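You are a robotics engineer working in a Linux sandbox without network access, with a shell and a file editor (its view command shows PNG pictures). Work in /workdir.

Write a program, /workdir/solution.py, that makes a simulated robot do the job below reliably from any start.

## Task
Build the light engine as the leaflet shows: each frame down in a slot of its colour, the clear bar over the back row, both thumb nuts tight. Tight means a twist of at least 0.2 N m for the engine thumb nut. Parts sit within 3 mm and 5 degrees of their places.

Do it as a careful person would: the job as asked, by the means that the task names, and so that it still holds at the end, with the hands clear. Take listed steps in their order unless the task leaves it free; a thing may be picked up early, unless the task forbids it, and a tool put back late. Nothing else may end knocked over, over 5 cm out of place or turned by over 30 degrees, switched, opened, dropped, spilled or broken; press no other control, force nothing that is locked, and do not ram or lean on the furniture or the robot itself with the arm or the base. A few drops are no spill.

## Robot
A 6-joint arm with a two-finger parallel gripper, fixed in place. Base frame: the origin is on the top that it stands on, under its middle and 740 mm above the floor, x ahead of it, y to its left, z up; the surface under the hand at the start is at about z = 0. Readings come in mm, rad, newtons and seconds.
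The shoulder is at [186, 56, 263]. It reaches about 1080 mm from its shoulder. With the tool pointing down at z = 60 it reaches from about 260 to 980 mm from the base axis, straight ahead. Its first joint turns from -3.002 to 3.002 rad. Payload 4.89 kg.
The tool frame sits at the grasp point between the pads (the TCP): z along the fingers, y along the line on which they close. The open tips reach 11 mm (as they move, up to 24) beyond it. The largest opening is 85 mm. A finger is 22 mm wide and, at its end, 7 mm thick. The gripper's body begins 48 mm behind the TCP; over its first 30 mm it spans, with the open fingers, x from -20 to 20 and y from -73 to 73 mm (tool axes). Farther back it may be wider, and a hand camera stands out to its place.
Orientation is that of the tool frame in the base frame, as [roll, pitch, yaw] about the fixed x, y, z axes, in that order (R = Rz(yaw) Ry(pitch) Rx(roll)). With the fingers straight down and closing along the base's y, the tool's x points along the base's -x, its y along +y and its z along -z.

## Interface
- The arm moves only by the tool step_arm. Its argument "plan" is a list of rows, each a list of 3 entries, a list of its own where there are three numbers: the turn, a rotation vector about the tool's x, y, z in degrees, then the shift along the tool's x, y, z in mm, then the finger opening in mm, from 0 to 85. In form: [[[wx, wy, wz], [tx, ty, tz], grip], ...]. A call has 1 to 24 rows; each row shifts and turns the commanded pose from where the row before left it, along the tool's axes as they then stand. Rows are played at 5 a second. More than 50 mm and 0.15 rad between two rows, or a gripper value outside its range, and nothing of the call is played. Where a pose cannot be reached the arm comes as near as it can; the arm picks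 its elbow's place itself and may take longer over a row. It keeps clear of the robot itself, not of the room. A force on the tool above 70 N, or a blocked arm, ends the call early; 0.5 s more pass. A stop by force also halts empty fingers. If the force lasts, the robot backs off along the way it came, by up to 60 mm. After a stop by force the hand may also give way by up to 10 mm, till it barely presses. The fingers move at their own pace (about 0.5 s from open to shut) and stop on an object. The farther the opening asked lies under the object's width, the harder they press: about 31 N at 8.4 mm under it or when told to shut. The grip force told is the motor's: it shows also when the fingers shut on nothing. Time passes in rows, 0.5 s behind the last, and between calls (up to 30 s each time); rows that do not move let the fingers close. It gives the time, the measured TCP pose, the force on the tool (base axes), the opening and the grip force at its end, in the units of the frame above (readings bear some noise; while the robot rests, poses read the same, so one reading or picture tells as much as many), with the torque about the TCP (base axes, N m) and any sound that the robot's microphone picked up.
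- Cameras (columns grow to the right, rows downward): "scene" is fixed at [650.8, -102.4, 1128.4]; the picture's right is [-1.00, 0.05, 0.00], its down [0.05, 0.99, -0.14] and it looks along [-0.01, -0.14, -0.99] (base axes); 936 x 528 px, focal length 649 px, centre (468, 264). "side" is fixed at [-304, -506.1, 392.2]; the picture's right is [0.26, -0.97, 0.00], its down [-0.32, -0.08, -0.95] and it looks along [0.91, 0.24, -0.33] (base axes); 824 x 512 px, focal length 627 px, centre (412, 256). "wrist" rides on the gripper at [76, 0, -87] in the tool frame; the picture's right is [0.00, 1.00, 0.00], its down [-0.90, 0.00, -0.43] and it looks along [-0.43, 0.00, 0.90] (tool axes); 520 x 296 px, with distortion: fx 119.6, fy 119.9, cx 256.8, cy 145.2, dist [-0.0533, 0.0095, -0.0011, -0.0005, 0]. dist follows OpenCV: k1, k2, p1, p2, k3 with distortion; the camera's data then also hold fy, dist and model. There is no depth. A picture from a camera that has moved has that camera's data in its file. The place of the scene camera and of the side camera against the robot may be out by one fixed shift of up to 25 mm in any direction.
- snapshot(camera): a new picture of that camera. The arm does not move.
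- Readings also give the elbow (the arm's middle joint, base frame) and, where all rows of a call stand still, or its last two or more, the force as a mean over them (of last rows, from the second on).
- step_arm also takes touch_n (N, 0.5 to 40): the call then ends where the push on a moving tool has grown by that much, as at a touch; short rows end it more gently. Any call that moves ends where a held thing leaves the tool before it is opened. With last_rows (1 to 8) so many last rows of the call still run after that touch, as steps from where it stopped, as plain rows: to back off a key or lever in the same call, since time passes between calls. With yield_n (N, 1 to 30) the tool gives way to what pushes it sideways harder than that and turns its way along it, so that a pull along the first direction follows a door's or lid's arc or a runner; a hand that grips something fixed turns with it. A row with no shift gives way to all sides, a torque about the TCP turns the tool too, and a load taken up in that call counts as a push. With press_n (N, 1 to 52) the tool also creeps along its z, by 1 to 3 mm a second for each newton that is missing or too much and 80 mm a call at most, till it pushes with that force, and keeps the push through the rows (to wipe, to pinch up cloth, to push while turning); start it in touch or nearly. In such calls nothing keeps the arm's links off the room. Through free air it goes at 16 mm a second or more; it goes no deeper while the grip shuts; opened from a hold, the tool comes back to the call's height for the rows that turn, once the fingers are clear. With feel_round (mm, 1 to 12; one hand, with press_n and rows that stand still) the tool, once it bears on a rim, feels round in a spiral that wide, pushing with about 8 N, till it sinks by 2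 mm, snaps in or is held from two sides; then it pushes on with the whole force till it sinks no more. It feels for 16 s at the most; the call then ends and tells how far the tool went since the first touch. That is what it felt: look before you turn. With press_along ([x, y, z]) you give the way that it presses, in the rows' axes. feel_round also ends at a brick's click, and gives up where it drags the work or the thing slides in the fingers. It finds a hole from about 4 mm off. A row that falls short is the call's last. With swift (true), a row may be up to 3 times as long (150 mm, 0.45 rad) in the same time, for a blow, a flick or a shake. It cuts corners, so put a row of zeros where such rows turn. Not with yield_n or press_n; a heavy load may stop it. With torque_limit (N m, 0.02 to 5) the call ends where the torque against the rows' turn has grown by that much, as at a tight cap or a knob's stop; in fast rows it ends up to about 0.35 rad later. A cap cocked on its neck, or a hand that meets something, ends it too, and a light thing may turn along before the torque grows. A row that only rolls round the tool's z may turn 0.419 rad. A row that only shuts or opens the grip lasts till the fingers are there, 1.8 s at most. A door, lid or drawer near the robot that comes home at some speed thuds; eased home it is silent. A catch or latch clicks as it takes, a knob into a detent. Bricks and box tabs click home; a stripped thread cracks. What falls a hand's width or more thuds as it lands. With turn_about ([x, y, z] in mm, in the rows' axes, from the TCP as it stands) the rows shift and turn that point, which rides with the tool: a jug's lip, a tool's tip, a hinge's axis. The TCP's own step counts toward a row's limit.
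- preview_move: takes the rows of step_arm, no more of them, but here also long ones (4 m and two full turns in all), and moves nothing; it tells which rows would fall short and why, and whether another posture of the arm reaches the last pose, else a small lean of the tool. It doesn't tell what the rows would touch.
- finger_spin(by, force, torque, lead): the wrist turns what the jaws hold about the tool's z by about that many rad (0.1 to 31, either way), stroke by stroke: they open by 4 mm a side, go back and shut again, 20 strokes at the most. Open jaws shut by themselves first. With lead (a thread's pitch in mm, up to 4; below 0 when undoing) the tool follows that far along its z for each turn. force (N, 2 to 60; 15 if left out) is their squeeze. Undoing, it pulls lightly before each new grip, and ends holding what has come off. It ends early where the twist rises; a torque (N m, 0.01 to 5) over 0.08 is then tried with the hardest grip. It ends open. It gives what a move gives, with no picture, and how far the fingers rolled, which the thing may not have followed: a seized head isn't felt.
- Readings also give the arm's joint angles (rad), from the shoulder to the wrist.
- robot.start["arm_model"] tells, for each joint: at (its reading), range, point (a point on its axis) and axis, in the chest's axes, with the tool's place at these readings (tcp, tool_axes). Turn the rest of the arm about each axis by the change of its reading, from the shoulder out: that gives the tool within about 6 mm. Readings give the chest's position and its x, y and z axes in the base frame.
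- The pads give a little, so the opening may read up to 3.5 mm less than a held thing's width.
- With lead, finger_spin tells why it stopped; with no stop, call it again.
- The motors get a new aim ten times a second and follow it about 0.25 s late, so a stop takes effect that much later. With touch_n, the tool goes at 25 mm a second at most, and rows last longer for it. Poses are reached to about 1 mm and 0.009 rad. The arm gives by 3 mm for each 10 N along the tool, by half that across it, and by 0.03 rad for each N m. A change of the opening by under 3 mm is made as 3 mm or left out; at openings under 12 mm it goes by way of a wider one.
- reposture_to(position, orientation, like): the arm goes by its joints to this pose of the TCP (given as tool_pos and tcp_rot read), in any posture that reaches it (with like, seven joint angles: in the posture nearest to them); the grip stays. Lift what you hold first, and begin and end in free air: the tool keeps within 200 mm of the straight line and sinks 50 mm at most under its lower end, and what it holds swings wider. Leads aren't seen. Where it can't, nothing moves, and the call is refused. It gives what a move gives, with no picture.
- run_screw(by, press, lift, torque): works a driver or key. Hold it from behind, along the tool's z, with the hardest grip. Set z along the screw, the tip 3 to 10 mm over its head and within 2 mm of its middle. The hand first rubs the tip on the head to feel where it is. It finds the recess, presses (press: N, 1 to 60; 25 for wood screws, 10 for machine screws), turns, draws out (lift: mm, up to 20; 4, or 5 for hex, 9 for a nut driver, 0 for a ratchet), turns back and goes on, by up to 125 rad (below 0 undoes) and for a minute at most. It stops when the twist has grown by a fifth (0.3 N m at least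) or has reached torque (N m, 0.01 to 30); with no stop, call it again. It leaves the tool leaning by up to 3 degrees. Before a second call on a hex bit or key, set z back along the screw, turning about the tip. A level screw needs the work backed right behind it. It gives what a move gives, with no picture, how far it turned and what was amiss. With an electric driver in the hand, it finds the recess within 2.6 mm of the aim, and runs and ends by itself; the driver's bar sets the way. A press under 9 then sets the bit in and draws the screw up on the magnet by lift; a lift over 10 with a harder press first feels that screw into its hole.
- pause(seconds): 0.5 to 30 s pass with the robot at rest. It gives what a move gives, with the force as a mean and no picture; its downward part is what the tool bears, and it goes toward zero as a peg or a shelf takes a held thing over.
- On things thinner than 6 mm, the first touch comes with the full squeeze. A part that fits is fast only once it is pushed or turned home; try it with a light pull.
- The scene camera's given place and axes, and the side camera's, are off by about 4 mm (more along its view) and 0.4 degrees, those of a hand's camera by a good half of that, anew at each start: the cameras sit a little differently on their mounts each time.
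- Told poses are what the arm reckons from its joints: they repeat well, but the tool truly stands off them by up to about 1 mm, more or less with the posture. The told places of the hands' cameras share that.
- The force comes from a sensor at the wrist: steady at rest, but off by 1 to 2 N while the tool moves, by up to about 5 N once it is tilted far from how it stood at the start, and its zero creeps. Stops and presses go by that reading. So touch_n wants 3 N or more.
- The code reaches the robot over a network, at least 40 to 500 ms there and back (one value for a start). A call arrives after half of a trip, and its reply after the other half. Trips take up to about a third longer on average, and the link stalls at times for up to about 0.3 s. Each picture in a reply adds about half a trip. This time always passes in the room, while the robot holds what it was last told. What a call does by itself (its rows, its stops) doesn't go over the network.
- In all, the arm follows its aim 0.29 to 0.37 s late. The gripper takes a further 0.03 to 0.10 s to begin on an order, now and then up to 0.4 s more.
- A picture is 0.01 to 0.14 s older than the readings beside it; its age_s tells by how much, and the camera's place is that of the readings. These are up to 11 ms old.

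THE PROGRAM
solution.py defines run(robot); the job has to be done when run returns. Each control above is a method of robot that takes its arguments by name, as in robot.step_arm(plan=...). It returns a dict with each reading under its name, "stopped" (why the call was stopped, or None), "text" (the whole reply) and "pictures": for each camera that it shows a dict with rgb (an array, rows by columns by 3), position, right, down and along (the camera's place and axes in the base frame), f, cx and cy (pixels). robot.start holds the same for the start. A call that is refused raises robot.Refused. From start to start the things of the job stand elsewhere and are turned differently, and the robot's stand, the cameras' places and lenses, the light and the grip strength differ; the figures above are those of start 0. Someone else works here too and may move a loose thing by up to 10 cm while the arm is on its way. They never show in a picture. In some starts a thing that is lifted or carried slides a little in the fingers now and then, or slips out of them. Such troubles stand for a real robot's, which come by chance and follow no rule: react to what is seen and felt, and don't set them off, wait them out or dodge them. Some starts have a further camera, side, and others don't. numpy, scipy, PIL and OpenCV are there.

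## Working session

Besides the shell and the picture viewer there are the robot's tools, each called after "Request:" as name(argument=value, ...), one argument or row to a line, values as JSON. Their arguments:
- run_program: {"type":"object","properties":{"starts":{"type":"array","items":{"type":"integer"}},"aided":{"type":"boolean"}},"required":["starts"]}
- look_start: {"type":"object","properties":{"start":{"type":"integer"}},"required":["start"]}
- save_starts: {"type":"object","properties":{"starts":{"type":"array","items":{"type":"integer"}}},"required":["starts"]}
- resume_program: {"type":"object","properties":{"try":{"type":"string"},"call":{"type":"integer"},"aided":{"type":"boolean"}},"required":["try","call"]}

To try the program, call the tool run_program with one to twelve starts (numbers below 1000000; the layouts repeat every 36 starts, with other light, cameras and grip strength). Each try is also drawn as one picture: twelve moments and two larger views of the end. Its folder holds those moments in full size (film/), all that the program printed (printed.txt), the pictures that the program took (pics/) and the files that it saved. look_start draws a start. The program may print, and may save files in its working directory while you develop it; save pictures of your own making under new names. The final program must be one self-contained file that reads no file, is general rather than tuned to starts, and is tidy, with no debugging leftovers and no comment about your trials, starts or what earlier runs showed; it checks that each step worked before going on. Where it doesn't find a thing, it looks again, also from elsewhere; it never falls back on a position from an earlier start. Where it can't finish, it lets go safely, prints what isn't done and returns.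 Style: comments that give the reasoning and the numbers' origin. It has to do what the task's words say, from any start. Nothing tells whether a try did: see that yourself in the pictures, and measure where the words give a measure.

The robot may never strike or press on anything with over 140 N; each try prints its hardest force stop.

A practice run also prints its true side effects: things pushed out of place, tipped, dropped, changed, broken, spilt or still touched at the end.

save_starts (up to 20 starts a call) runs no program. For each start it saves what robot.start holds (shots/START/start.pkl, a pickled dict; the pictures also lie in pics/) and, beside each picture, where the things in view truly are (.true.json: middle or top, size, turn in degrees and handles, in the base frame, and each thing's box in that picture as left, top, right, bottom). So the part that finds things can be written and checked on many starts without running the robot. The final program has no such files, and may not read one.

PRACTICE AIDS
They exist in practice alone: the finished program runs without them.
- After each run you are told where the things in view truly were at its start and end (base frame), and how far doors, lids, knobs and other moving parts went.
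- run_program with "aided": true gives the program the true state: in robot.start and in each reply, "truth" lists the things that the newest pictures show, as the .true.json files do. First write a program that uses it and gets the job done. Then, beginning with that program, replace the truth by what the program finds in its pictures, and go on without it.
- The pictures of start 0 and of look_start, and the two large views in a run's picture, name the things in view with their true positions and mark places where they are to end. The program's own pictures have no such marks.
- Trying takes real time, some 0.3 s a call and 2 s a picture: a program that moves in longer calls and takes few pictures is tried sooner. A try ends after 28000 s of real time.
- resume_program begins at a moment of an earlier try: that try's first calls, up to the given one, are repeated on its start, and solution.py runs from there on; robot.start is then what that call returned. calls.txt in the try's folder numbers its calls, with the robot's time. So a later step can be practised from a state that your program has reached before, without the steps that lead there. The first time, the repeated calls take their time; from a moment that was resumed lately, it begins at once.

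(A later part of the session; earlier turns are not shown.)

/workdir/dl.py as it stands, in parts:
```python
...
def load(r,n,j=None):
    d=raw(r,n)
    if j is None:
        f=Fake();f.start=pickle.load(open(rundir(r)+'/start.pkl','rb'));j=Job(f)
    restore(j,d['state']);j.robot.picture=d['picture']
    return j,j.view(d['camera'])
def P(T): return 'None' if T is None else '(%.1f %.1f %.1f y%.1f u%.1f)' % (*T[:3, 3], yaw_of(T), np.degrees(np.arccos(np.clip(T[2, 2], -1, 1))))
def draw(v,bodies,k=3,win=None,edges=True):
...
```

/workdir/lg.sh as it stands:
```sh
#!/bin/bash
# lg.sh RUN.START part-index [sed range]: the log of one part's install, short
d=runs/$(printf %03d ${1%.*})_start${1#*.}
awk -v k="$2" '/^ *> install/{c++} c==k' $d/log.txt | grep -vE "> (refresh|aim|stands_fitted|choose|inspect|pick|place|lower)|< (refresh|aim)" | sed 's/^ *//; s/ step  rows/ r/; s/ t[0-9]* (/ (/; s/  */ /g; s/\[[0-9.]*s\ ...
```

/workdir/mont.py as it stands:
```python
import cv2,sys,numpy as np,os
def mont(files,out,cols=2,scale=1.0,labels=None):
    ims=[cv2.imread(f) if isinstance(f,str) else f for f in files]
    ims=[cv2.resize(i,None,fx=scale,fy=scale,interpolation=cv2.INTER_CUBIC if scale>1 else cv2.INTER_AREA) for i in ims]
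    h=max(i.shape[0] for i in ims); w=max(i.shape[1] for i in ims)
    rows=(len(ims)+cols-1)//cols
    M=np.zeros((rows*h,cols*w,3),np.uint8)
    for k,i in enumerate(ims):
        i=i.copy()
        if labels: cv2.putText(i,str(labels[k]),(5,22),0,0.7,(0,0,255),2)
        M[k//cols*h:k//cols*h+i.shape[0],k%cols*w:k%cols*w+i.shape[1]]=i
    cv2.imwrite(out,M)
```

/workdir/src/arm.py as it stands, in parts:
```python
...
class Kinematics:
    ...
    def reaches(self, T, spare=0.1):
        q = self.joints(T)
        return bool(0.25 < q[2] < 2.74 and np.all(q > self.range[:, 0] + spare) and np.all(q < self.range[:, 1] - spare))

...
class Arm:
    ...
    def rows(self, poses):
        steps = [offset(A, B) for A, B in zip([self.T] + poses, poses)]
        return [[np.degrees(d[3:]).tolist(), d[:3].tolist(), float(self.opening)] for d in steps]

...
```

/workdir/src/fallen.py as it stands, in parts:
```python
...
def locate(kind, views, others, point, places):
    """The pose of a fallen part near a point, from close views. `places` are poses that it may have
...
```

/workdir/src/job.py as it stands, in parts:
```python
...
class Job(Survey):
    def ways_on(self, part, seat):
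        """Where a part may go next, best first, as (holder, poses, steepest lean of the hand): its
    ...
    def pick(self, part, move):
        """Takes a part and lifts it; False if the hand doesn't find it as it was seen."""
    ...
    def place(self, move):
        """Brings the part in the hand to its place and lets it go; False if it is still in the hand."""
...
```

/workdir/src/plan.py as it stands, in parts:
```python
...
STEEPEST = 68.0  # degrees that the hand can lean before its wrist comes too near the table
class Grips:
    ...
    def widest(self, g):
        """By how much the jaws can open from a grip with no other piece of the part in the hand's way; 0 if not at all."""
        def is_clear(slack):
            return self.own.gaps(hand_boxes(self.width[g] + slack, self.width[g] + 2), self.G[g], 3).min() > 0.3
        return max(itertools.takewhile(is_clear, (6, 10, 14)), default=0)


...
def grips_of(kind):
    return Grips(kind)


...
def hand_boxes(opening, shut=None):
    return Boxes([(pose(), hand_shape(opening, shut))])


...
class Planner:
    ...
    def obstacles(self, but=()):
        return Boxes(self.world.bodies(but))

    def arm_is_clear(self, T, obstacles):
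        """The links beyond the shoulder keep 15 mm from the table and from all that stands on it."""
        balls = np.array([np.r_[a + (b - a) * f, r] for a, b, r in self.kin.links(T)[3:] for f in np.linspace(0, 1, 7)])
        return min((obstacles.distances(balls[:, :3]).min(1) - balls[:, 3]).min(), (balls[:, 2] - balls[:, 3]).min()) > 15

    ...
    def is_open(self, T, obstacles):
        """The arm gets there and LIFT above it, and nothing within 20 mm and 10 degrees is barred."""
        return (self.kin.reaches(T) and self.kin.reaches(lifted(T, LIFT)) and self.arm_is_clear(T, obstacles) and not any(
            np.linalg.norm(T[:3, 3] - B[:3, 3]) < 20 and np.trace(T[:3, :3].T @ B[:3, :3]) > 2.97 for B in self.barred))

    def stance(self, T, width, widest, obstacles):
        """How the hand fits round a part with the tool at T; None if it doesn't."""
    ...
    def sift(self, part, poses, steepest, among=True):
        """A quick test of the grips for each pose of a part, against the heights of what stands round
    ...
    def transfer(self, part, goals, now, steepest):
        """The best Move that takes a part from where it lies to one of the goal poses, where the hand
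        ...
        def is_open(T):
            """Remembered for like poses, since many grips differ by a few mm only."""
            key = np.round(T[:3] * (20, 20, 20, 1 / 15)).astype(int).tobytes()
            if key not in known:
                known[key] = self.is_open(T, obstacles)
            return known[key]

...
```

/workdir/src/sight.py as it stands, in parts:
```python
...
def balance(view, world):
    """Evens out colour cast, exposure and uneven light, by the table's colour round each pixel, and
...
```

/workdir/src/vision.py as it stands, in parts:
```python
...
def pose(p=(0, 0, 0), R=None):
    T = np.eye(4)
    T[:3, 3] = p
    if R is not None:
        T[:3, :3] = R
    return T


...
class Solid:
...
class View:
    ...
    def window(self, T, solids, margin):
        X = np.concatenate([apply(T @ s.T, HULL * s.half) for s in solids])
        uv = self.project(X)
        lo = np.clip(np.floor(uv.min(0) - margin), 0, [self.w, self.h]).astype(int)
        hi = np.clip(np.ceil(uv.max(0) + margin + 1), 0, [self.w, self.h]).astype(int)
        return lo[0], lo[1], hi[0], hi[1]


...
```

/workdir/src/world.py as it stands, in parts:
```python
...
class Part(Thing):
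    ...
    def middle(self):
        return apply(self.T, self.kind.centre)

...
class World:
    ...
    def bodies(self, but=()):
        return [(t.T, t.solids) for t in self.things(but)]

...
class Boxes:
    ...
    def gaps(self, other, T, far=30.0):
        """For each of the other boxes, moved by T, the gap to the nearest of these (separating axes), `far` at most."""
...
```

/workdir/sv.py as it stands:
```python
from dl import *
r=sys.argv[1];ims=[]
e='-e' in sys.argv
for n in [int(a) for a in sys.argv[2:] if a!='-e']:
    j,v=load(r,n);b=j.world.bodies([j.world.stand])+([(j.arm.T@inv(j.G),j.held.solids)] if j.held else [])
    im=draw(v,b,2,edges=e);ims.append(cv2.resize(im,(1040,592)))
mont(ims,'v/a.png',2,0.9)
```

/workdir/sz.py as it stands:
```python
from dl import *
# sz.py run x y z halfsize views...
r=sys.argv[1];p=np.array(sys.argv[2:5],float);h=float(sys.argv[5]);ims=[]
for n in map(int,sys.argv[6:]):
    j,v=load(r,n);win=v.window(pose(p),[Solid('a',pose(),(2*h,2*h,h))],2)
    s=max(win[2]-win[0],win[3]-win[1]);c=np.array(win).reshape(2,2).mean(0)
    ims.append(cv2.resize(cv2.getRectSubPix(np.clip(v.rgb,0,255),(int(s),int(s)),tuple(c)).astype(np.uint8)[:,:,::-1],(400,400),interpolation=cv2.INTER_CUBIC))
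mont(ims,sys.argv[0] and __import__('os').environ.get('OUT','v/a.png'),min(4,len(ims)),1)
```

```bash
cd /workdir && export OMP_NUM_THREADS=1 OPENBLAS_NUM_THREADS=1 && cat > tt.py <<'E'
from dl import *
for r,n,k in (('24.0',128,7),('24.12',36,2)):
    j,v=load(r,n); w=j.world; part=w.parts[k]; seat=w.steps[k][1]; pl=j.planner
    print(r,P(part.T),part.T[:3,:3], [P(x.T) for x in w.racks])
    grips=grips_of(part.kind); obstacles=pl.obstacles([part])
    for holder,goals,steep in j.ways_on(part,seat):
        if not goals: print('no goals',holder and holder.name); continue
        starts,ups=pl.sift(part,[part.T],STEEPEST)
        ends,downs=pl.sift(part,goals,steep,np.isfinite(ups).any(0))
        bound=grips.cost+ups.min(0)+downs.min(0)
        t=time.time(); m=pl.transfer(part,goals,j.arm.T,steep)
        print(holder and holder.name,len(goals),np.isfinite(ups).any(0).sum(),np.isfinite(bound).sum(),m and (P(m.pick.T),P(m.place.T)),time.time()-t)
        gs=np.flatnonzero(np.isfinite(bound))
        if holder and not m:
          for g in gs[np.argsort(bound[gs])][:8]:
            G=grips.G[g]
            A=starts[np.isfinite(ups[:,g])]@G; B=ends[np.isfinite(downs[:,g])]@G
            print('   ',g,grips.width[g],round(bound[g],2),'wid',grips.widest(g),[(P(T),pl.kin.reaches(T),pl.is_open(T,obstacles),bool(pl.stance(T,grips.width[g],14,obstacles))) for T in A],[(P(T),pl.kin.reaches(T),pl.is_open(T,obstacles),bool(pl.stance(T,grips.width[g],14,obstacles))) for T in B[:2]])
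E
python3 tt.py
```

```text
24.0 (306.4 -640.5 3.0 y180.0 u90.0) [[-1.  0.  0.]
 [ 0. -0.  1.]
 [-0.  1.  0.]] ['(373.8 -384.3 -0.0 y2.2 u0.0)', '(885.0 -319.8 -0.0 y4.0 u0.0)']
engine 1 690 14 None 0.5667941570281982
    1214 36 6.15 wid 14 [('(306.4 -606.2 21.6 y-90.0 u120.0)', False, False, False)] [('(563.2 -442.7 46.3 y135.2 u150.0)', True, True, False), ('(589.6 -469.0 46.3 y-44.8 u150.0)', False, False, False)]
    18543 36 6.15 wid 14 [('(306.4 -606.2 21.6 y-90.0 u120.0)', False, False, False)] [('(589.6 -469.0 46.3 y-44.8 u150.0)', False, False, False), ('(563.2 -442.7 46.3 y135.2 u150.0)', True, True, False)]
    1937 36 6.18 wid 14 [('(306.4 -607.0 25.0 y90.0 u135.0)', True, True, True)] [('(560.8 -440.3 45.5 y-44.8 u135.0)', False, False, False), ('(592.0 -471.3 45.5 y135.2 u135.0)', True, True, False)]
    17814 36 6.18 wid 14 [('(306.4 -607.0 25.0 y90.0 u135.0)', True, True, True)] [('(592.0 -471.3 45.5 y135.2 u135.0)', True, True, False), ('(560.8 -440.3 45.5 y-44.8 u135.0)', False, False, False)]
    17815 36 6.18 wid 14 [('(306.4 -607.0 25.0 y-90.0 u135.0)', False, False, False)] [('(592.0 -471.3 45.5 y-44.8 u135.0)', False, False, False), ('(560.8 -440.3 45.5 y135.2 u135.0)', True, True, False)]
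    1936 36 6.18 wid 14 [('(306.4 -607.0 25.0 y-90.0 u135.0)', False, False, False)] [('(560.8 -440.3 45.5 y135.2 u135.0)', True, True, False), ('(592.0 -471.3 45.5 y-44.8 u135.0)', False, False, False)]
    1560 36 6.34 wid 14 [('(306.4 -608.1 23.8 y-90.0 u127.5)', False, False, False)] [('(561.6 -441.1 44.4 y135.2 u142.5)', True, True, False), ('(591.2 -470.5 44.4 y-44.8 u142.5)', False, False, False)]
    18195 36 6.34 wid 14 [('(306.4 -608.1 23.8 y-90.0 u127.5)', False, False, False)] [('(591.2 -470.5 44.4 y-44.8 u142.5)', False, False, False), ('(561.6 -441.1 44.4 y135.2 u142.5)', True, True, False)]
rack 3 690 2 None 0.6157464981079102
    1234 36 6.46 wid 14 [('(306.4 -599.5 22.0 y-90.0 u120.0)', False, False, False)] [('(370.3 -293.4 47.0 y92.2 u150.0)', True, True, True), ('(371.7 -329.3 47.0 y92.2 u150.0)', True, True, True)]
    18517 36 6.46 wid 14 [('(306.4 -599.5 22.0 y-90.0 u120.0)', False, False, False)] [('(371.8 -331.4 47.0 y-87.8 u150.0)', True, True, True), ('(373.2 -367.4 47.0 y-87.8 u150.0)', True, True, True)]
rack 4 690 2 None 0.6123499870300293
    18517 36 6.46 wid 14 [('(306.4 -599.5 22.0 y-90.0 u120.0)', False, False, False)] [('(881.3 -267.0 47.0 y-86.0 u150.0)', False, False, False), ('(883.8 -302.9 47.0 y-86.0 u150.0)', False, False, False)]
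    1234 36 6.46 wid 14 [('(306.4 -599.5 22.0 y-90.0 u120.0)', False, False, False)] [('(878.6 -229.0 47.0 y94.0 u150.0)', True, True, True), ('(881.1 -265.0 47.0 y94.0 u150.0)', True, True, True)]
no goals None
None 32 690 690 ('(306.4 -620.5 25.0 y90.0 u180.0)', '(306.4 -620.5 25.0 y90.0 u180.0)') 1.1740930080413818
no goals None
24.12 (224.3 -558.7 3.0 y-90.0 u90.0) [[-0.  0. -1.]
 [-1.  0.  0.]
 [-0.  1.  0.]] ['(745.9 -293.8 0.0 y-178.1 u0.0)', '(211.5 -307.7 -0.0 y20.6 u0.0)']
engine 1 424 4 None 0.4462430477142334
    1988 36 6.29 wid 14 [('(182.0 -558.7 24.6 y-0.0 u135.0)', True, np.False_, False)] [('(447.3 -258.0 54.4 y-89.6 u135.0)', True, True, False)]
    1989 36 6.29 wid 14 [('(182.0 -558.7 24.6 y180.0 u135.0)', True, np.False_, False)] [('(447.3 -258.0 54.4 y90.4 u135.0)', True, True, False)]
    17016 36 6.29 wid 14 [('(182.0 -558.7 24.6 y180.0 u135.0)', True, np.False_, False)] [('(447.3 -258.0 54.4 y90.4 u135.0)', True, True, False)]
    17017 36 6.29 wid 14 [('(182.0 -558.7 24.6 y0.0 u135.0)', True, np.False_, False)] [('(447.3 -258.0 54.4 y-89.6 u135.0)', True, True, False)]
rack 2 424 24 None 0.597313642501831
    16162 36 6.23 wid 14 [('(189.4 -558.7 26.1 y180.0 u150.0)', True, np.False_, False)] [('(245.0 -396.6 40.9 y110.6 u120.0)', True, True, False), ('(228.7 -353.4 40.9 y-69.4 u120.0)', False, False, False)]
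    2843 36 6.23 wid 14 [('(189.4 -558.7 26.1 y180.0 u150.0)', True, np.False_, False)] [('(228.7 -353.4 40.9 y-69.4 u120.0)', False, False, False), ('(245.0 -396.6 40.9 y110.6 u120.0)', True, True, False)]
    1989 36 6.29 wid 14 [('(182.0 -558.7 24.6 y180.0 u135.0)', True, np.False_, False)] [('(229.2 -354.8 48.4 y-69.4 u135.0)', False, False, False), ('(244.5 -395.2 48.4 y110.6 u135.0)', True, True, False)]
    1988 36 6.29 wid 14 [('(182.0 -558.7 24.6 y-0.0 u135.0)', True, np.False_, False)] [('(229.2 -354.8 48.4 y110.6 u135.0)', False, False, False), ('(244.5 -395.2 48.4 y-69.4 u135.0)', False, False, False)]
    17016 36 6.29 wid 14 [('(182.0 -558.7 24.6 y180.0 u135.0)', True, np.False_, False)] [('(244.5 -395.2 48.4 y110.6 u135.0)', True, True, False), ('(229.2 -354.8 48.4 y-69.4 u135.0)', False, False, False)]
    17017 36 6.29 wid 14 [('(182.0 -558.7 24.6 y0.0 u135.0)', True, np.False_, False)] [('(244.5 -395.2 48.4 y-69.4 u135.0)', False, False, False), ('(229.2 -354.8 48.4 y110.6 u135.0)', False, False, False)]
    2407 36 6.32 wid 14 [('(185.7 -558.7 25.7 y180.0 u142.5)', True, np.False_, False)] [('(228.8 -353.8 44.7 y-69.4 u127.5)', False, False, False), ('(244.9 -396.3 44.7 y110.6 u127.5)', True, True, False)]
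    2406 36 6.32 wid 14 [('(185.7 -558.7 25.7 y-0.0 u142.5)', True, np.False_, False)] [('(228.8 -353.8 44.7 y110.6 u127.5)', False, False, False), ('(244.9 -396.3 44.7 y-69.4 u127.5)', False, False, False)]
no goals rack
no goals None
None 32 424 424 ('(199.3 -558.7 25.0 y-0.0 u180.0)', '(199.3 -558.7 25.0 y-0.0 u180.0)') 1.3034391403198242
no goals None
```

```bash
cd /workdir && cat > f.sh <<'E'
#!/bin/bash
# f.sh RUN.START k [n]: very short log of one install
W=${W:-135} ./lg.sh $1 $2 | grep -vE "^#[0-9]+ (r|VIEW)|^. advance|^. search|^. after_slip|^< inspect True|^< examine True|^< lower True|^> examine|to15 rows|aim-nominal \[ ?-?[01]\.[0-9]? " | sed 's/ step / /; s/TOUCH by as much.*/T/; s/ rows[0-9]*//; s/\.[0-9]\([ )]\)/\1/g' | awk '!(/^< choose/ && p ~ /^= presence/){print} {p=$0}' | head -${3:-60}
E
chmod +x f.sh; ./f.sh 24.0 5 45; echo; ./f.sh 24.0 12 45
```

```text
> install <brown (370 -312 6 y2 u0)> (-128 76 12 y45 u0)
< choose Move(w36 (370 -309 57 y92 u180) o50 -> (726 -453 63 y135 u180) o50 engine) 
= presence (371 -312 6 y2 u0) 2.27
#139 to5 (371 -309 56 y92 u179) F [-0 0 0.2] w50 
< pick True 
DROPPED brown (556 -414 109 y116 u179)
= peaks [[ 506 -560 36.1] [ 691 -580 40. ] [ 486 -405 22. ] [ 656 -395 22. ] [ 811 -600 40. ] [ 761 -600 40. ] 
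= presence (526 -560 46 y3 u34) 0.18
< examine False 
= presence (654 -580 53 y85 u89) 1.08
= presence (653 -580 53 y85 u89) 0.17
< inspect False 
= peaks [[ 686 -580 40. ] [ 536 -570 40. ] [ 486 -395 22. ] [ 671 -405 22. ] [ 781 -615 40. ] [ 891 -390 40. ] 
= presence (669 -580 52 y77 u87) 1.32
= presence (668 -579 52 y76 u87) 0.06
< inspect False 
= peaks [[ 691 -580 40. ] [ 536 -570 40. ] [ 636 -575 40. ] [ 671 -400 22. ] [ 481 -395 22. ] [ 776 -615 40. ] 
= presence (695 -582 54 y-93 u89) 1.16
= presence (695 -582 54 y-92 u89) 0.17
< inspect False 
= peaks [[ 686 -580 40. ] [ 536 -570 40. ] [ 486 -395 22. ] [ 671 -405 22. ] [ 781 -615 40. ] [ 891 -390 40. ] 
= presence (711 -588 59 y47 u106) 1.61
= presence (712 -588 59 y47 u106) 0.27
#259 to5 (695 -563 63 y-126 u122) F [-0 0 0.2] w54 
< pick False 
= peaks [[ 691 -585 40. ] [ 461 -565 40. ] [ 531 -570 40. ] [ 481 -395 22. ] [ 771 -615 40. ] [ 806 -590 40. ] 
= presence (712 -590 62 y48 u105) 1.37
= presence (712 -590 62 y48 u105) 0.19
< inspect False 
= peaks [[ 691 -585 40. ] [ 471 -570 40. ] [ 481 -390 22. ] [ 776 -615 40. ] [ 676 -405 22. ] [ 886 -385 28. ] 
= presence (712 -590 64 y46 u106) 1.37
= presence (713 -589 64 y45 u106) 0.27
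#322 to5 (693 -567 76 y52 u122) F [-1. 0 0.6] w54 
< pick False 
= peaks [[ 476 -570 40. ] [ 691 -585 40. ] [ 481 -390 22. ] [ 771 -615 40. ] [ 806 -595 40. ] [ 676 -405 22. ] 
= presence (514 -573 64 y-93 u88) 0.52
= presence (515 -572 64 y-93 u88) 0.33
#357 to5 (497 -552 76 y175 u123) F [-0 0 0.2] w50 
< pick False 
= peaks [[ 516 -570 40. ] [ 471 -565 40. ] [ 681 -585 40. ] [ 486 -410 22. ] [ 211 -455 10. ] [ 781 -620 40. ] 
= presence (497 -574 50 y-64 u102) 0.28
< examine False 
= presence (466 -569 61 y-92 u91) 0.77
= presence (467 -569 61 y-92 u91) 0.27
#410 to5 (488 -552 74 y-5 u119) F [-0 0 0.8] w50 

> install <teal (378 -491 6 y2 u0)> (60 76 12 y90 u0)
< choose Move(w36 (378 -491 57 y92 u180) o50 -> (540 -455 63 y-179 u180) o50 engine) 
= presence (378 -491 6 y2 u0) 1.44
#893 to5 (378 -492 55 y92 u179) F [-0 -0 -0.8] w50 
< pick True 
DROPPED teal (480 -475 110 y148 u179)
= peaks [[ 481 -520 10. ]]
= presence (497 -502 17 y-40 u90) 2.06
= peaks [[ 481 -515 10. ]]
= presence (497 -502 17 y-53 u90) 2.01
= peaks [[ 481 -515 10. ]]
= presence (498 -502 17 y10 u90) 1.87
= peaks [[ 481 -520 10. ]]
= presence (497 -501 18 y159 u90) 1.83
= peaks [[ 481 -515 10. ]]
= presence (497 -502 17 y-73 u90) 1.69
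= peaks [[ 481 -520 10. ]]
= presence (497 -502 18 y-84 u90) 1.82
= peaks [[ 481 -520 10. ]]
= presence (497 -502 17 y-61 u90) 1.81
= peaks [[ 481 -515 10. ]]
= presence (497 -502 18 y-73 u90) 1.70
= peaks [[ 481 -520 10. ]]
= presence (498 -502 18 y-85 u90) 1.75
RESULT 11 teal FAILED the teal part does not go into its place
```

```bash
cd /workdir && export OMP_NUM_THREADS=1 OPENBLAS_NUM_THREADS=1 && ./lg.sh 24.0 12 | grep -n "VIEW\|choose\|examine" | sed -n 1,22p | cut -c1-100 | tr '\n' ';'; ./lg.sh 24.0 5 | grep "VIEW" | sed -n 1,12p | tr '\n' ';'
```

```text
3:< choose Move(w36 (378.3 -491.9 57.0 y92.2 u180.0) o50 -> (540.4 -455.9 63.0 y-179.8 u180.0) o50 e;6:#889 VIEW 163 wrist;9:< choose Move(w36 (378.1 -491.9 57.0 y92.1 u180.0) o50 -> (540.4 -455.9 63.0 y-179.8 u180.0) o50 e;24:#902 VIEW 164 wrist;25:#903 VIEW 165 scene;27:#906 VIEW 166 wrist;28:#907 VIEW 167 scene;30:> examine <teal None> [ 481.4 -520.5 10. ];32:#910 VIEW 168 wrist;34:#913 VIEW 169 wrist;37:#917 VIEW 170 wrist;39:< examine True ;41:< choose None ;47:#921 VIEW 171 wrist;48:#922 VIEW 172 scene;50:#925 VIEW 173 wrist;51:#926 VIEW 174 scene;53:> examine <teal None> [ 481.4 -515.5 10. ];55:#929 VIEW 175 wrist;58:#933 VIEW 176 wrist;60:#936 VIEW 177 wrist;62:< examine True ;#135 VIEW 28 wrist;#148 VIEW 29 wrist;#149 VIEW 30 scene;#152 VIEW 31 wrist;#153 VIEW 32 scene;#156 VIEW 33 wrist;#159 VIEW 34 wrist;#163 VIEW 35 wrist;#166 VIEW 36 wrist;#171 VIEW 37 wrist;#174 VIEW 38 wrist;#180 VIEW 39 wrist;
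```

```bash
cd /workdir && export OMP_NUM_THREADS=1 OPENBLAS_NUM_THREADS=1 && python3 sv.py 24.0 168 170 29 31 -e
```

```text
(no output)
```

View /workdir/v/a.png

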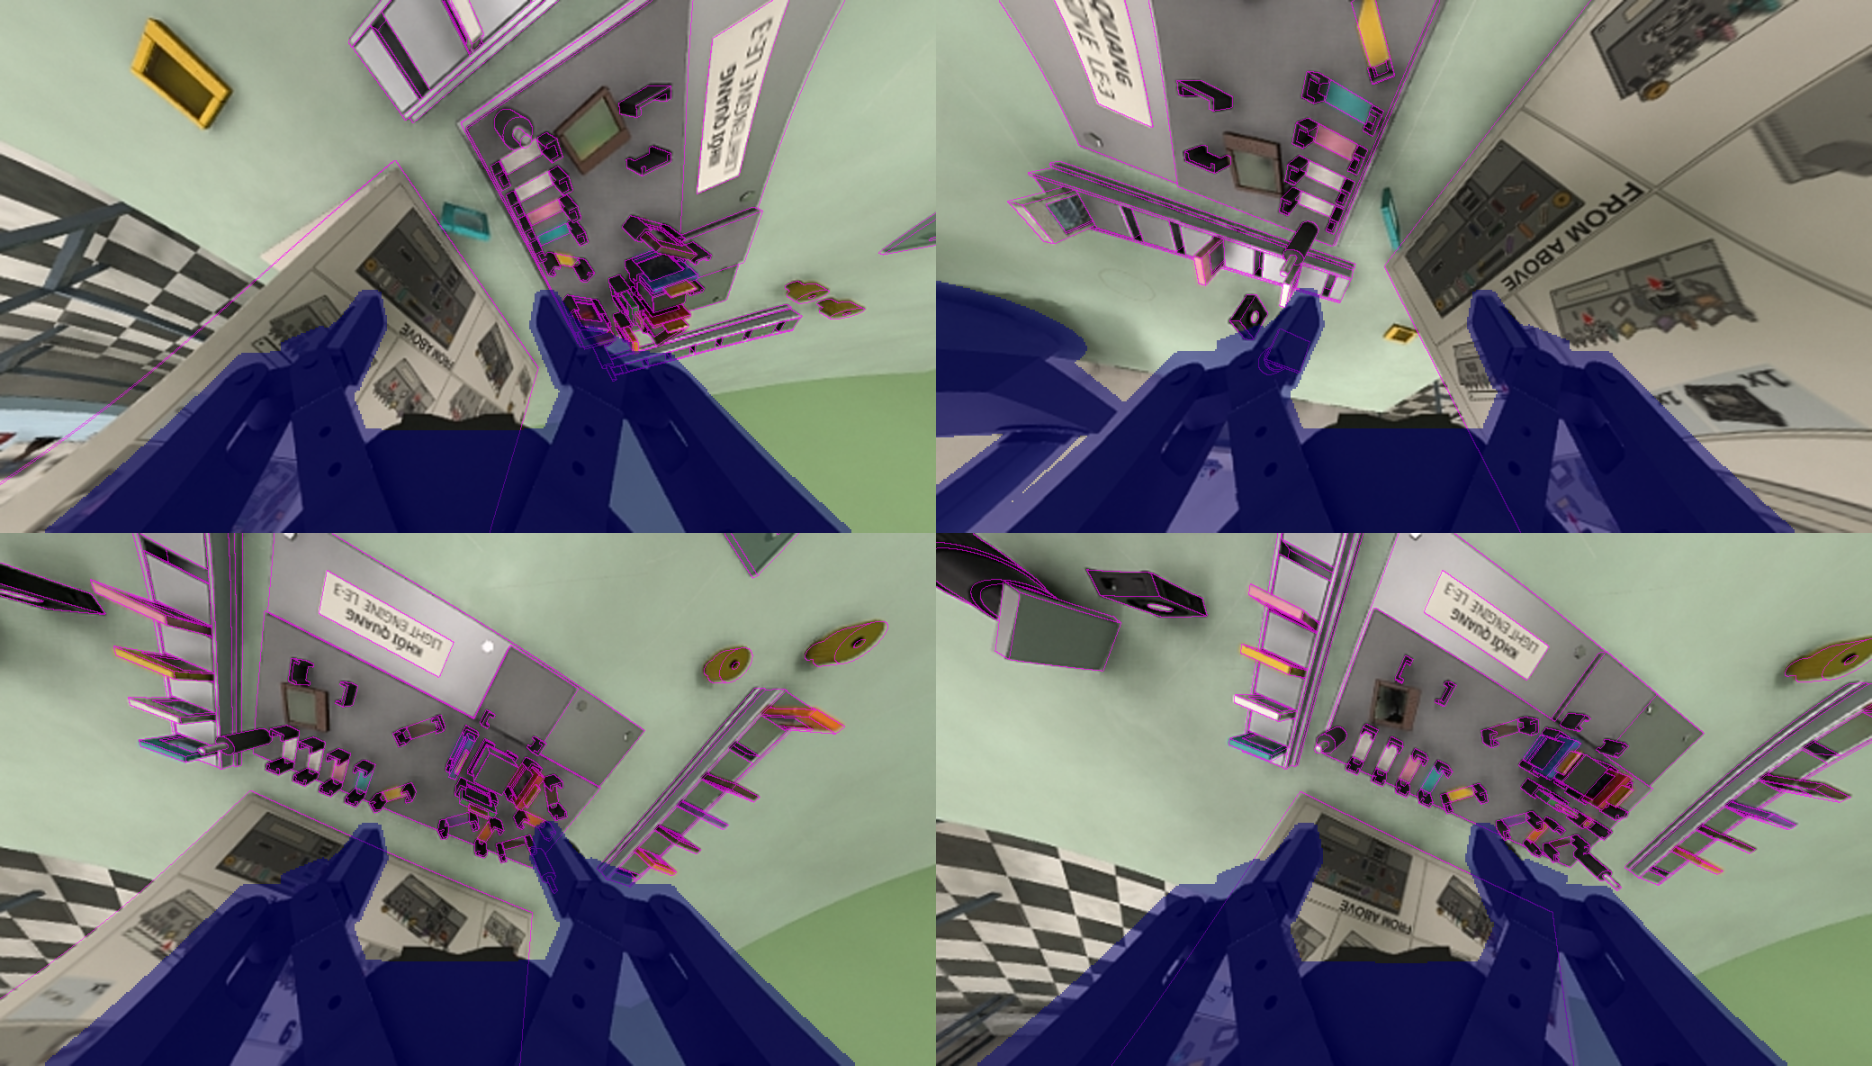

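```bash
cd /workdir && export OMP_NUM_THREADS=1 OPENBLAS_NUM_THREADS=1 && cat > t27.py <<'E'
from dl import *
# t27.py RUN view part-index [x y z yaw...]: why is there no move? uses the views given to locate the part
r=sys.argv[1];k=int(sys.argv[2]);pt=np.array(sys.argv[3].split(','),float);ns=list(map(int,sys.argv[4:]))
j=None;views=[]
for n in ns:
    j,v=load(r,n,j);balance(v,j.world);views.append(v)
w=j.world;part=w.parts[k];part.T=None;seat=w.steps[k][1];pl=j.planner
part.T=locate(part.kind,views,w.bodies(),pt,[]);part.tumbled=True
print(part.T, P(w.leaflet.T))
ims=[]
for v in views:
    win=v.window(pose(part.middle()),[Solid('a',pose(),(110,110,60))],2)
    ims.append(cv2.resize(draw(v,w.bodies([w.stand]),6,win),(600,600)))
mont(ims,'v/a.png',3,1)
grips=grips_of(part.kind); obstacles=pl.obstacles([part])
starts,ups=pl.sift(part,[part.T],STEEPEST)
gs=np.flatnonzero(np.isfinite(ups).any(0)); print('sifted',len(gs))
import collections;c=collections.Counter()
for g in gs[np.argsort((grips.cost+ups.min(0))[gs])][:400]:
    T=(starts[np.isfinite(ups[:,g])]@grips.G[g])[0]
    hand_=hand_boxes(grips.width[g]+6,grips.width[g]);gp=obstacles.gaps(hand_,T,6)
    c[grips.width[g],'reach' if not pl.kin.reaches(T) else 'arm' if not pl.arm_is_clear(T,obstacles) else 'own' if not grips.widest(g) else 'gap%d'%gp.argmin() if gp.min()<1.5 else 'ok' if pl.stance(T,grips.width[g],14,obstacles) else 'rise']+=1
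print(c)
for holder,goals,steep in j.ways_on(part,seat):
    m=goals and pl.transfer(part,goals,j.arm.T,steep); print(holder and holder.name,len(goals),m and (m.width,P(m.pick.T),P(m.place.T)))
E
python3 t27.py 24.0 11 481,-520,10 168 169 170
```

```text
[[   0.      0.66   -0.75  497.66]
 [  -0.     -0.75   -0.66 -502.48]
 [  -1.      0.      0.     17.33]
 [   0.      0.      0.      1.  ]] (628.6 -553.7 0.0 y176.0 u0.0)
sifted 4014
Counter({(np.int64(40), 'ok'): 306, (np.int64(40), 'gap0'): 46, (np.int64(40), 'gap1'): 38, (np.int64(40), 'gap11'): 10})
engine 1 None
rack 4 None
rack 7 None
None 0 []
None 32 None
None 0 []
```

```bash
cd /workdir && for a in "24.9 2" "24.9 6" "24.9 7" "24.9 12"; do ./f.sh $a 26; echo; done
```

```text
> install <red (266 -319 6 y3 u0)> (-86 0 12 y90 u0)
< choose Move(w36 (266 -319 57 y93 u180) o50 -> (462 -269 63 y179 u180) o50 engine) 
= presence (266 -318 6 y4 u0) 1.67
#102 to5 (266 -318 57 y94 u179) F [-0 -0 1. ] w50 
< pick True 
= peaks []
= peaks []
= peaks []
= peaks []
= peaks []
= peaks []
= peaks []
RESULT 1 red FAILED the red part is not to be found

> install <brown (263 -283 6 y4 u0)> (-128 0 12 y-45 u0)
< choose Move(w36 (263 -283 57 y94 u180) o50 -> (420 -269 63 y44 u180) o50 engine) 
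= presence (264 -283 6 y4 u0) 2.68
#336 to5 (263 -284 57 y94 u179) F [-0 0 1.2] w50 
< pick True 
DROPPED brown (420 -269 111 y45 u179)
= peaks [[567 -70 40. ] [712 -75 38.2] [ 347 -220 10. ] [ 347 -310 10. ] [452 -70 39.7] [ 492 -250 22. ] [ 797.
= presence (540 -62 60 y54 u103) 1.92
= presence (539 -61 60 y53 u103) 0.53
#370 to5 (557 -85 65 y170 u115) F [-3 0 3.6] w50 
< pick False 
= peaks [[ 337 -220 10. ] [712 -70 40. ] [ 347 -315 10. ] [ 492 -250 22. ] [557 -65 40. ] [622 -70 40. ] [ 272.
= presence (325 -201 2 y21 u90) 2.09
= presence (325 -201 2 y21 u90) 2.63
#410 to5 (333 -219 24 y21 u179) F [-1 0 0.8] w54 
< pick True 
#418 to6 (429 -565 41 y-0 u176) F [-1 0 1.1] w40 
#419 to8 (429 -566 25 y-0 u176) F [-1 0 1.7] w40 STOP 15: T
#420 to8 (429 -565 25 y-0 u176) F [-0 0 2.3] w40 STOP 4: T
< place True 
< choose Move(w36 (427 -565 25 y90 u180) o50 -> (427 -565 25 y90 u180) o50 None) 
= presence (427 -545 3 y-0 u90) 2.31
#434 to5 (426 -566 25 y89 u179) F [-1. 0 1.6] w50 
< pick True 
#441 to6 (427 -564 43 y90 u178) F [-0 0 1.1] w36 
#442 to8 (427 -564 26 y90 u178) F [-0 0 1.7] w36 STOP 16: T

> install <brown (259 -211 6 y4 u0)> (24 0 12 y45 u0)
< choose Move(w36 (260 -220 55 y94 u180) o50 -> (578 -276 61 y134 u180) o50 engine) 
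= presence (258 -210 6 y4 u0) 1.94
#585 to5 (259 -220 55 y94 u179) F [-1 0 0.8] w50 
< pick True 
DROPPED brown (579 -277 109 y134 u179)
= peaks [[722 -75 38.4] [562 -65 40. ] [ 597 -310 14. ] [ 497 -245 22. ] [ 352 -315 10. ] [447 -70 39.6] [ 437.
= presence (698 -66 61 y-96 u92) 0.97
= peaks [[717 -70 40. ] [ 592 -310 14. ] [787 -65 40. ] [ 432 -570 10. ] [ 502 -250 22. ] [ 902 -135 10. ] [ 34
= presence (688 -66 59 y-89 u88) 0.74
= presence (690 -64 59 y-91 u88) 0.59
#642 to5 (734 -85 72 y28 u116) F [-4 1 5.8] w50 
< pick False 
= peaks [[717 -70 40. ] [ 592 -310 14. ] [ 432 -570 10. ] [787 -65 40. ] [ 347 -315 10. ] [ 492 -250 22. ] [ 79
= presence (728 -66 60 y-89 u92) 0.98
= presence (726 -65 60 y-90 u92) 0.71
#679 to5 (684 -82 69 y148 u113) F [-1 -1 1.4] w50 
< pick False 
= peaks [[712 -65 40. ] [572 -60 40. ] [ 597 -305 14. ] [ 497 -245 22. ] [792 -65 40. ] [ 797 -260 28. ] [ 437.
= presence (687 -62 58 y93 u84) 1.04
= presence (688 -61 58 y92 u84) 0.33
#715 to5 (717 -82 75 y1 u126) F [-3 0 3.4] w46 
< pick False 
= peaks [[712 -65 40. ] [572 -60 40. ] [ 592 -310 14. ] [ 347 -315 10. ] [ 497 -250 22. ] [ 797 -260 28. ] [ 43
= presence (697 -62 59 y80 u95) 0.57
= presence (698 -62 59 y80 u95) -0.36

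> install <teal (796 -148 6 y-174 u0)> (60 76 12 y90 u0)
< choose Move(w36 (796 -148 57 y-84 u180) o50 -> (608 -194 63 y179 u180) o50 engine) 
= presence (795 -147 6 y-174 u0) 1.25
#966 to5 (795 -147 56 y-84 u179) F [-1 -0 1.2] w50 
< pick True 
DROPPED teal (608 -193 111 y179 u179)
= peaks [[ 592 -220 22. ]]
= presence (587 -196 24 y1 u89) 0.91
= presence (587 -195 24 y1 u89) 1.42
#1006 to5 (612 -239 64 y-106 u127) F [-5 1 6.6] w12 STOP 10: T
< pick False 
= peaks [[ 592 -225 22. ]]
= presence (586 -198 25 y-174 u89) 1.20
= peaks [[ 592 -225 22. ]]
= presence (586 -198 25 y-174 u89) 1.21
= peaks [[ 592 -220 22. ]]
= presence (586 -198 26 y-175 u89) 1.20
= peaks [[ 592 -225 22. ]]
= presence (587 -198 24 y-174 u87) 1.20
= presence (586 -198 24 y-174 u87) 1.12
#1099 to5 (615 -236 59 y-103 u127) F [-4 2 5.3] w15 STOP 12: T
< pick False 
= peaks [[ 587 -230 22. ]]
= presence (584 -201 24 y2 u91) 1.34
= peaks [[ 587 -230 22. ]]
= presence (584 -201 24 y2 u91) 1.34
```

```bash
cd /workdir && for d in runs/0{17,18,19,20,21,22,23,24}_*; do [ -f $d/log.txt ] && echo "$d picks $(grep -c '< pick True' $d/log.txt) forced $(grep -c DROPPED $d/log.txt) slips $(grep -c '> after_slip' $d/log.txt)"; done; for d in runs/024_* runs/02[0-3]_*; do [ -f $d/log.txt ] && grep -B3 "> after_slip" $d/log.txt | awk -v d=$d 'BEGIN{RS="--\n"} !/DROPPED/{n=split($0,a,"\n"); gsub(/ +/," ",a[3]); print d, substr(a[3],1,130)}'; done
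```

```text
runs/018_start7 picks 0 forced 0 slips 0
runs/019_start7 picks 2 forced 0 slips 0
runs/020_start7 picks 18 forced 0 slips 0
runs/021_start0 picks 19 forced 0 slips 0
runs/021_start12 picks 13 forced 0 slips 0
runs/021_start14 picks 18 forced 0 slips 0
runs/021_start25 picks 20 forced 0 slips 0
runs/021_start3 picks 20 forced 0 slips 0
runs/021_start9 picks 18 forced 0 slips 0
runs/023_start3 picks 6 forced 2 slips 2
runs/024_start0 picks 35 forced 6 slips 6
runs/024_start10 picks 47 forced 11 slips 11
runs/024_start12 picks 43 forced 11 slips 11
runs/024_start14 picks 34 forced 9 slips 10
runs/024_start16 picks 25 forced 3 slips 3
runs/024_start21 picks 24 forced 4 slips 4
runs/024_start25 picks 27 forced 6 slips 6
runs/024_start9 picks 35 forced 8 slips 9
runs/024_start14  #735 step to15 rows9 t1103 (829.7 -28.6 70.0 y-179.9 u179.8) F [-0.6 -1. -0.2] w15.7 STOP 9: the held thing left the tool; the co
runs/024_start9  #107 step rows11 t204 (387.4 -301.9 111.4 y148.0 u179.6) F [-0.7 0.1 0.3] w0.0 STOP 8: the held thing left the tool; the co 
```

```bash
cd /workdir && export OMP_NUM_THREADS=1 OPENBLAS_NUM_THREADS=1 && ./lg.sh 24.9 2 | grep "VIEW" | sed -n 1,6p | tr '\n' ';'; ./lg.sh 24.9 12 | grep "VIEW" | sed -n 1,12p | tr '\n' ';'
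```

```text
#98 VIEW 21 wrist;#112 VIEW 22 wrist;#113 VIEW 23 scene;#116 VIEW 24 wrist;#117 VIEW 25 scene;#120 VIEW 26 wrist;#962 VIEW 185 wrist;#975 VIEW 186 wrist;#976 VIEW 187 scene;#979 VIEW 188 wrist;#980 VIEW 189 scene;#983 VIEW 190 wrist;#988 VIEW 191 wrist;#992 VIEW 192 wrist;#1000 VIEW 193 wrist;#1011 VIEW 194 wrist;#1012 VIEW 195 scene;#1015 VIEW 196 wrist;
```

```bash
cd /workdir && export OMP_NUM_THREADS=1 OPENBLAS_NUM_THREADS=1 && OUT=v/a.png python3 sz.py 24.9 345 -315 20 70 22 24 26 23 && OUT=v/b.png python3 sz.py 24.9 588 -205 20 50 190 191 192 193 && python3 -c "
import cv2,numpy as np
cv2.imwrite('v/a.png',np.vstack([cv2.imread('v/a.png'),cv2.imread('v/b.png')]))"; cat t26.py
```

```text
from dl import *
r=sys.argv[1];name=sys.argv[2];ns=list(map(int,sys.argv[3:]))
j,v=load(r,ns[0]);near=j.arm.T[:3,3].copy()
views=[]
for n in ns:
    j,v=load(r,n,j);balance(v,j.world);views.append(v)
w=j.world;p=[p for p in w.parts if p.name==name and p.T is None][0];o=w.bodies()
t=time.time();V=Volume(p.kind,views[:2],o,w.bench.min(0),w.bench.max(0),5.0);pk=V.peaks(near);print(near,np.array(pk[:4]),time.time()-t,len(points_of(p.kind)))
t=time.time();T=locate(p.kind,views,o,pk[0],[P for _,P in w.empty_pockets()]);print(P(T),T[2,:3],presence(views,o,p.solids,T),time.time()-t)
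ims=[]
for v in views:
    c=v.project(apply(T,p.kind.centre)).astype(int);win=(max(c[0]-35,0),max(c[1]-35,0),c[0]+35,c[1]+35)
    ims+=[draw(v,[],4,win,False),draw(v,[(T,p.solids)]+o,4,win)]
mont(ims,'v/%s.png'%name,6,1)
```

View /workdir/v/a.png

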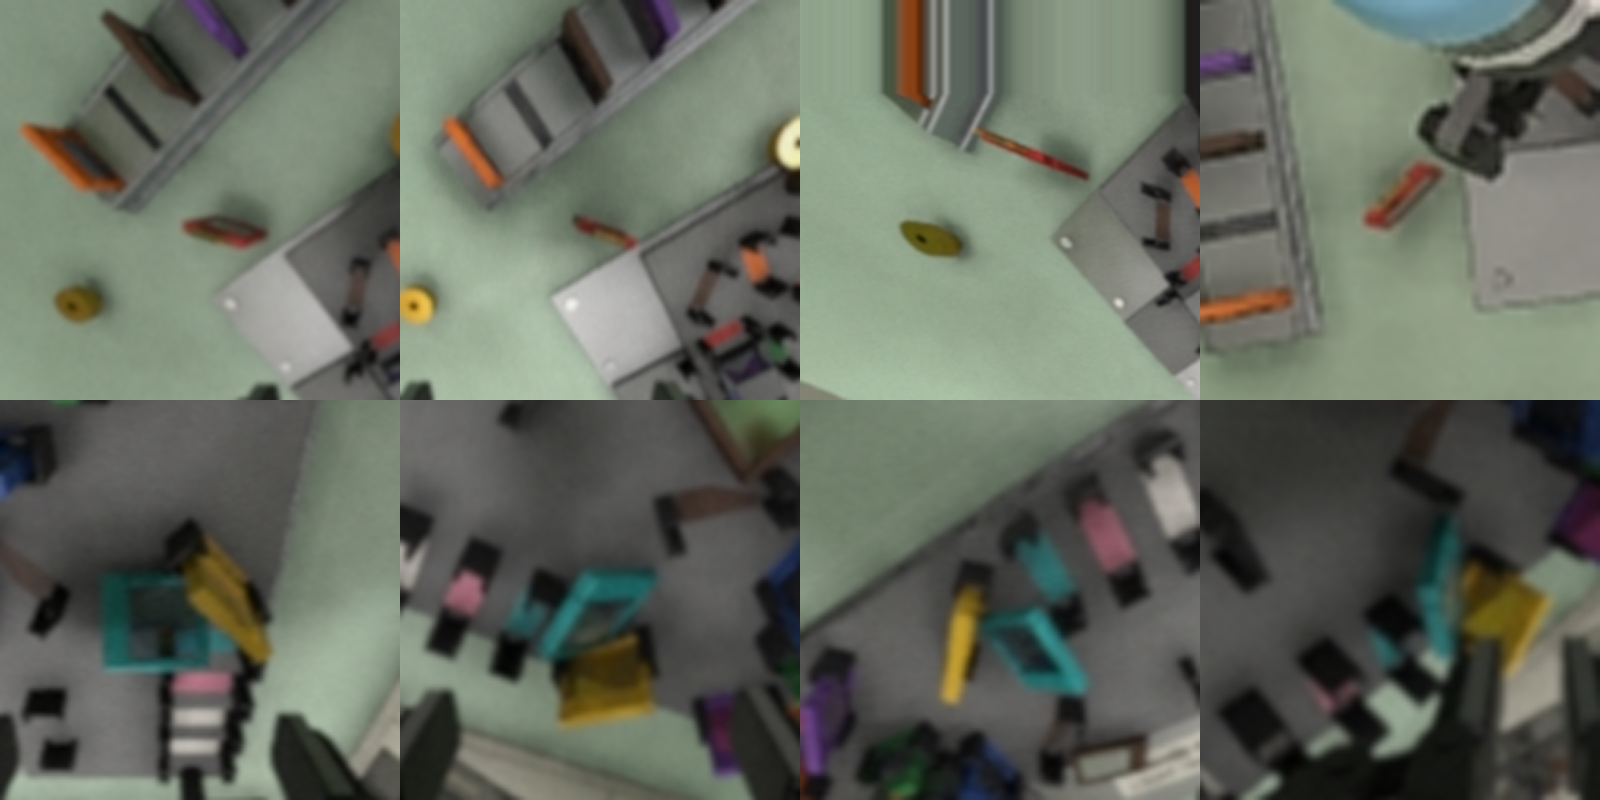

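```bash
cd /workdir && for a in "24.12 7" "24.12 9" "24.12 15" "24.12 18" "24.12 4"; do W=120 ./f.sh $a 22 | tail -n +5; echo; done
```

```text
< pick True 
DROPPED brown (495 -282 125 y133 u179)
= peaks [[ 519 -118 40. ] [ 674 -123 40. ] [ 384 -358 14. ] [ 449 -103 40. ] [ 419 -288 40. ] [ 179.
= presence (516 -118 57 y80 u93) 1.38
= NOROUTE (537 -135 118 y87 u149) (836 -25 85 y-45 u142)
= NOROUTE (537 -135 118 y-92 u149) (836 -25 85 y135 u142)
< choose None 
= peaks [[ 679 -128 31.8] [ 524 -118 40. ] [ 389 -363 14. ] [ 469 -268 22. ] [449 -93 40. ] [ 769 
= presence (647 -119 60 y90 u89) 0.69
= NOROUTE (666 -133 125 y88 u159) (836 -25 85 y-45 u142)
= NOROUTE (666 -133 125 y-91 u159) (836 -25 85 y135 u142)
< choose None 
= peaks [[ 674 -123 40. ] [ 744 -123 40. ] [ 529 -113 40. ] [ 394 -363 14. ] [ 414 -123 40. ] [ 459.
= presence (659 -116 70 y-90 u90) 0.68
= presence (659 -117 70 y-90 u90) 0.36
#617 to5 (679 -140 72 y90 u119) F [2 1 0.7] w54 
< pick False 
= peaks [[ 389 -368 14. ] [ 734 -123 40. ] [ 564 -118 40. ] [ 469 -268 22. ] [ 729 -253 28. ]]

< pick True 
DROPPED purple (447 -195 125 y135 u179)
= peaks [[ 429 -223 22. ]]
= presence (428 -233 50 y-21 u150) 1.32
= peaks [[ 434 -223 22. ] [ 214 -563 10. ]]
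= presence (428 -233 50 y-21 u151) 1.35
= peaks [[ 429 -223 22. ] [ 214 -563 10. ]]
= presence (428 -233 50 y158 u150) 1.37
= peaks [[ 429 -223 22. ]]
= presence (428 -233 50 y-21 u151) 1.33
= peaks [[ 429 -223 22. ] [ 214 -563 10. ]]
= presence (428 -233 50 y-21 u151) 1.39
= peaks [[ 429 -223 22. ] [ 214 -563 10. ]]
= presence (428 -233 50 y158 u150) 1.35
= peaks [[ 429 -223 22. ]]
= presence (428 -233 50 y-21 u150) 1.39
= peaks [[ 429 -223 22. ] [ 214 -563 10. ]]
= presence (428 -233 50 y-21 u150) 1.28

< pick True 
DROPPED white (725 -346 141 y113 u179)
= peaks [[ 709 -123 40. ] [ 779 -463 40. ] [ 524 -168 14. ] [ 539 -123 40. ] [ 439 -168 14. ] [ 444.
= presence (710 -118 85 y-179 u180) 0.64
= presence (710 -118 85 y-179 u180) 0.11
< inspect False 
= peaks [[ 774 -468 40. ] [ 689 -123 40. ] [ 569 -123 40. ] [ 894 -278 10. ] [ 744 -123 40. ] [ 444.
= presence (778 -519 13 y16 u88) 1.47
= presence (776 -519 13 y14 u88) 1.94
#1273 to5 (771 -501 36 y104 u177) F [ 0 0 -0.9] w50 
< pick False 
= peaks [[ 779 -468 40. ] [ 699 -123 40. ] [ 894 -278 10. ] [ 539 -123 40. ] [ 444 -643 10. ] [ 399.
= presence (771 -509 30 y-68 u126) 1.51
= presence (771 -510 30 y-68 u126) 1.17
#1309 to5 (794 -485 46 y144 u143) F [ 0 -0 -3.7] w50 STOP 12: T
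< pick False 
= peaks [[ 769 -483 10. ] [ 699 -123 40. ] [ 444 -643 10. ] [ 534 -118 40. ] [ 899 -278 10. ] [ 749.
= presence (746 -511 9 y103 u89) 2.42

< pick True 
DROPPED bar (499 -192 110 y0 u179)
= peaks [[ 534 -119 40. ] [ 694 -124 39.1] [ 679 -229 10. ] [ 374 -224 22. ] [ 774 -454 10. ] [ 544.
= presence (538 -233 30 y-179 u148) 0.36
< examine False 
= presence (593 -104 72 y-7 u53) 0.83
= presence (593 -102 72 y-7 u53) 0.68
#1753 to5 (593 -128 90 y173 u126) F [ 2 3. -0.8] w27 
< pick False 
= peaks [[ 619 -124 39.1] [ 534 -119 40. ] [ 679 -224 10. ] [ 544 -229 22. ] [ 774 -454 10. ] [ 739.
= presence (564 -114 56 y-1 u90) 1.10
= peaks [[ 534 -224 22. ] [ 694 -119 40. ] [ 534 -119 40. ] [ 679 -229 10. ] [ 454 -224 22. ] [ 769.
= presence (502 -119 256 y95 u90) 0.02
< examine False 
= presence (811 -14 413 y-18 u98) 0.26
< examine False 
= peaks [[ 534 -229 22. ] [ 694 -119 40. ] [ 529 -119 40. ] [ 679 -224 10. ] [ 129 -169 40. ] [ 769.
= presence (472 -127 245 y159 u89) -0.39

< pick True 
DROPPED blue (653 -321 111 y61 u179)
= peaks [[ 694 -323 10. ]]
= presence (716 -326 19 y3 u90) 1.79
= presence (717 -326 19 y3 u90) 1.87
#388 to5 (665 -323 45 y176 u135) F [0 0 2.5] w20 
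< pick True 
#397 to6 (482 -297 90 y90 u135) F [1 1 1.8] w6 
#398 to8 (482 -299 74 y90 u134) F [1 1. 2.1] w6 STOP 15: T
#399 to8 (482 -298 74 y90 u134) F [1 1 1. ] w6 STOP 5: T
#400 pr9,fe3 (482 -309 54 y91 u126) F [1 2 3.1] w6 STOP 2: it sank and bears again, or is hel
#401 to8 (483 -309 58 y91 u126) F [1 1 0.9] w6 
< place True 
= presence (481 -269 12 y-89 u0) 0.80
< stands_fitted True 
< install None 
RESULT 3 blue ok 64
```

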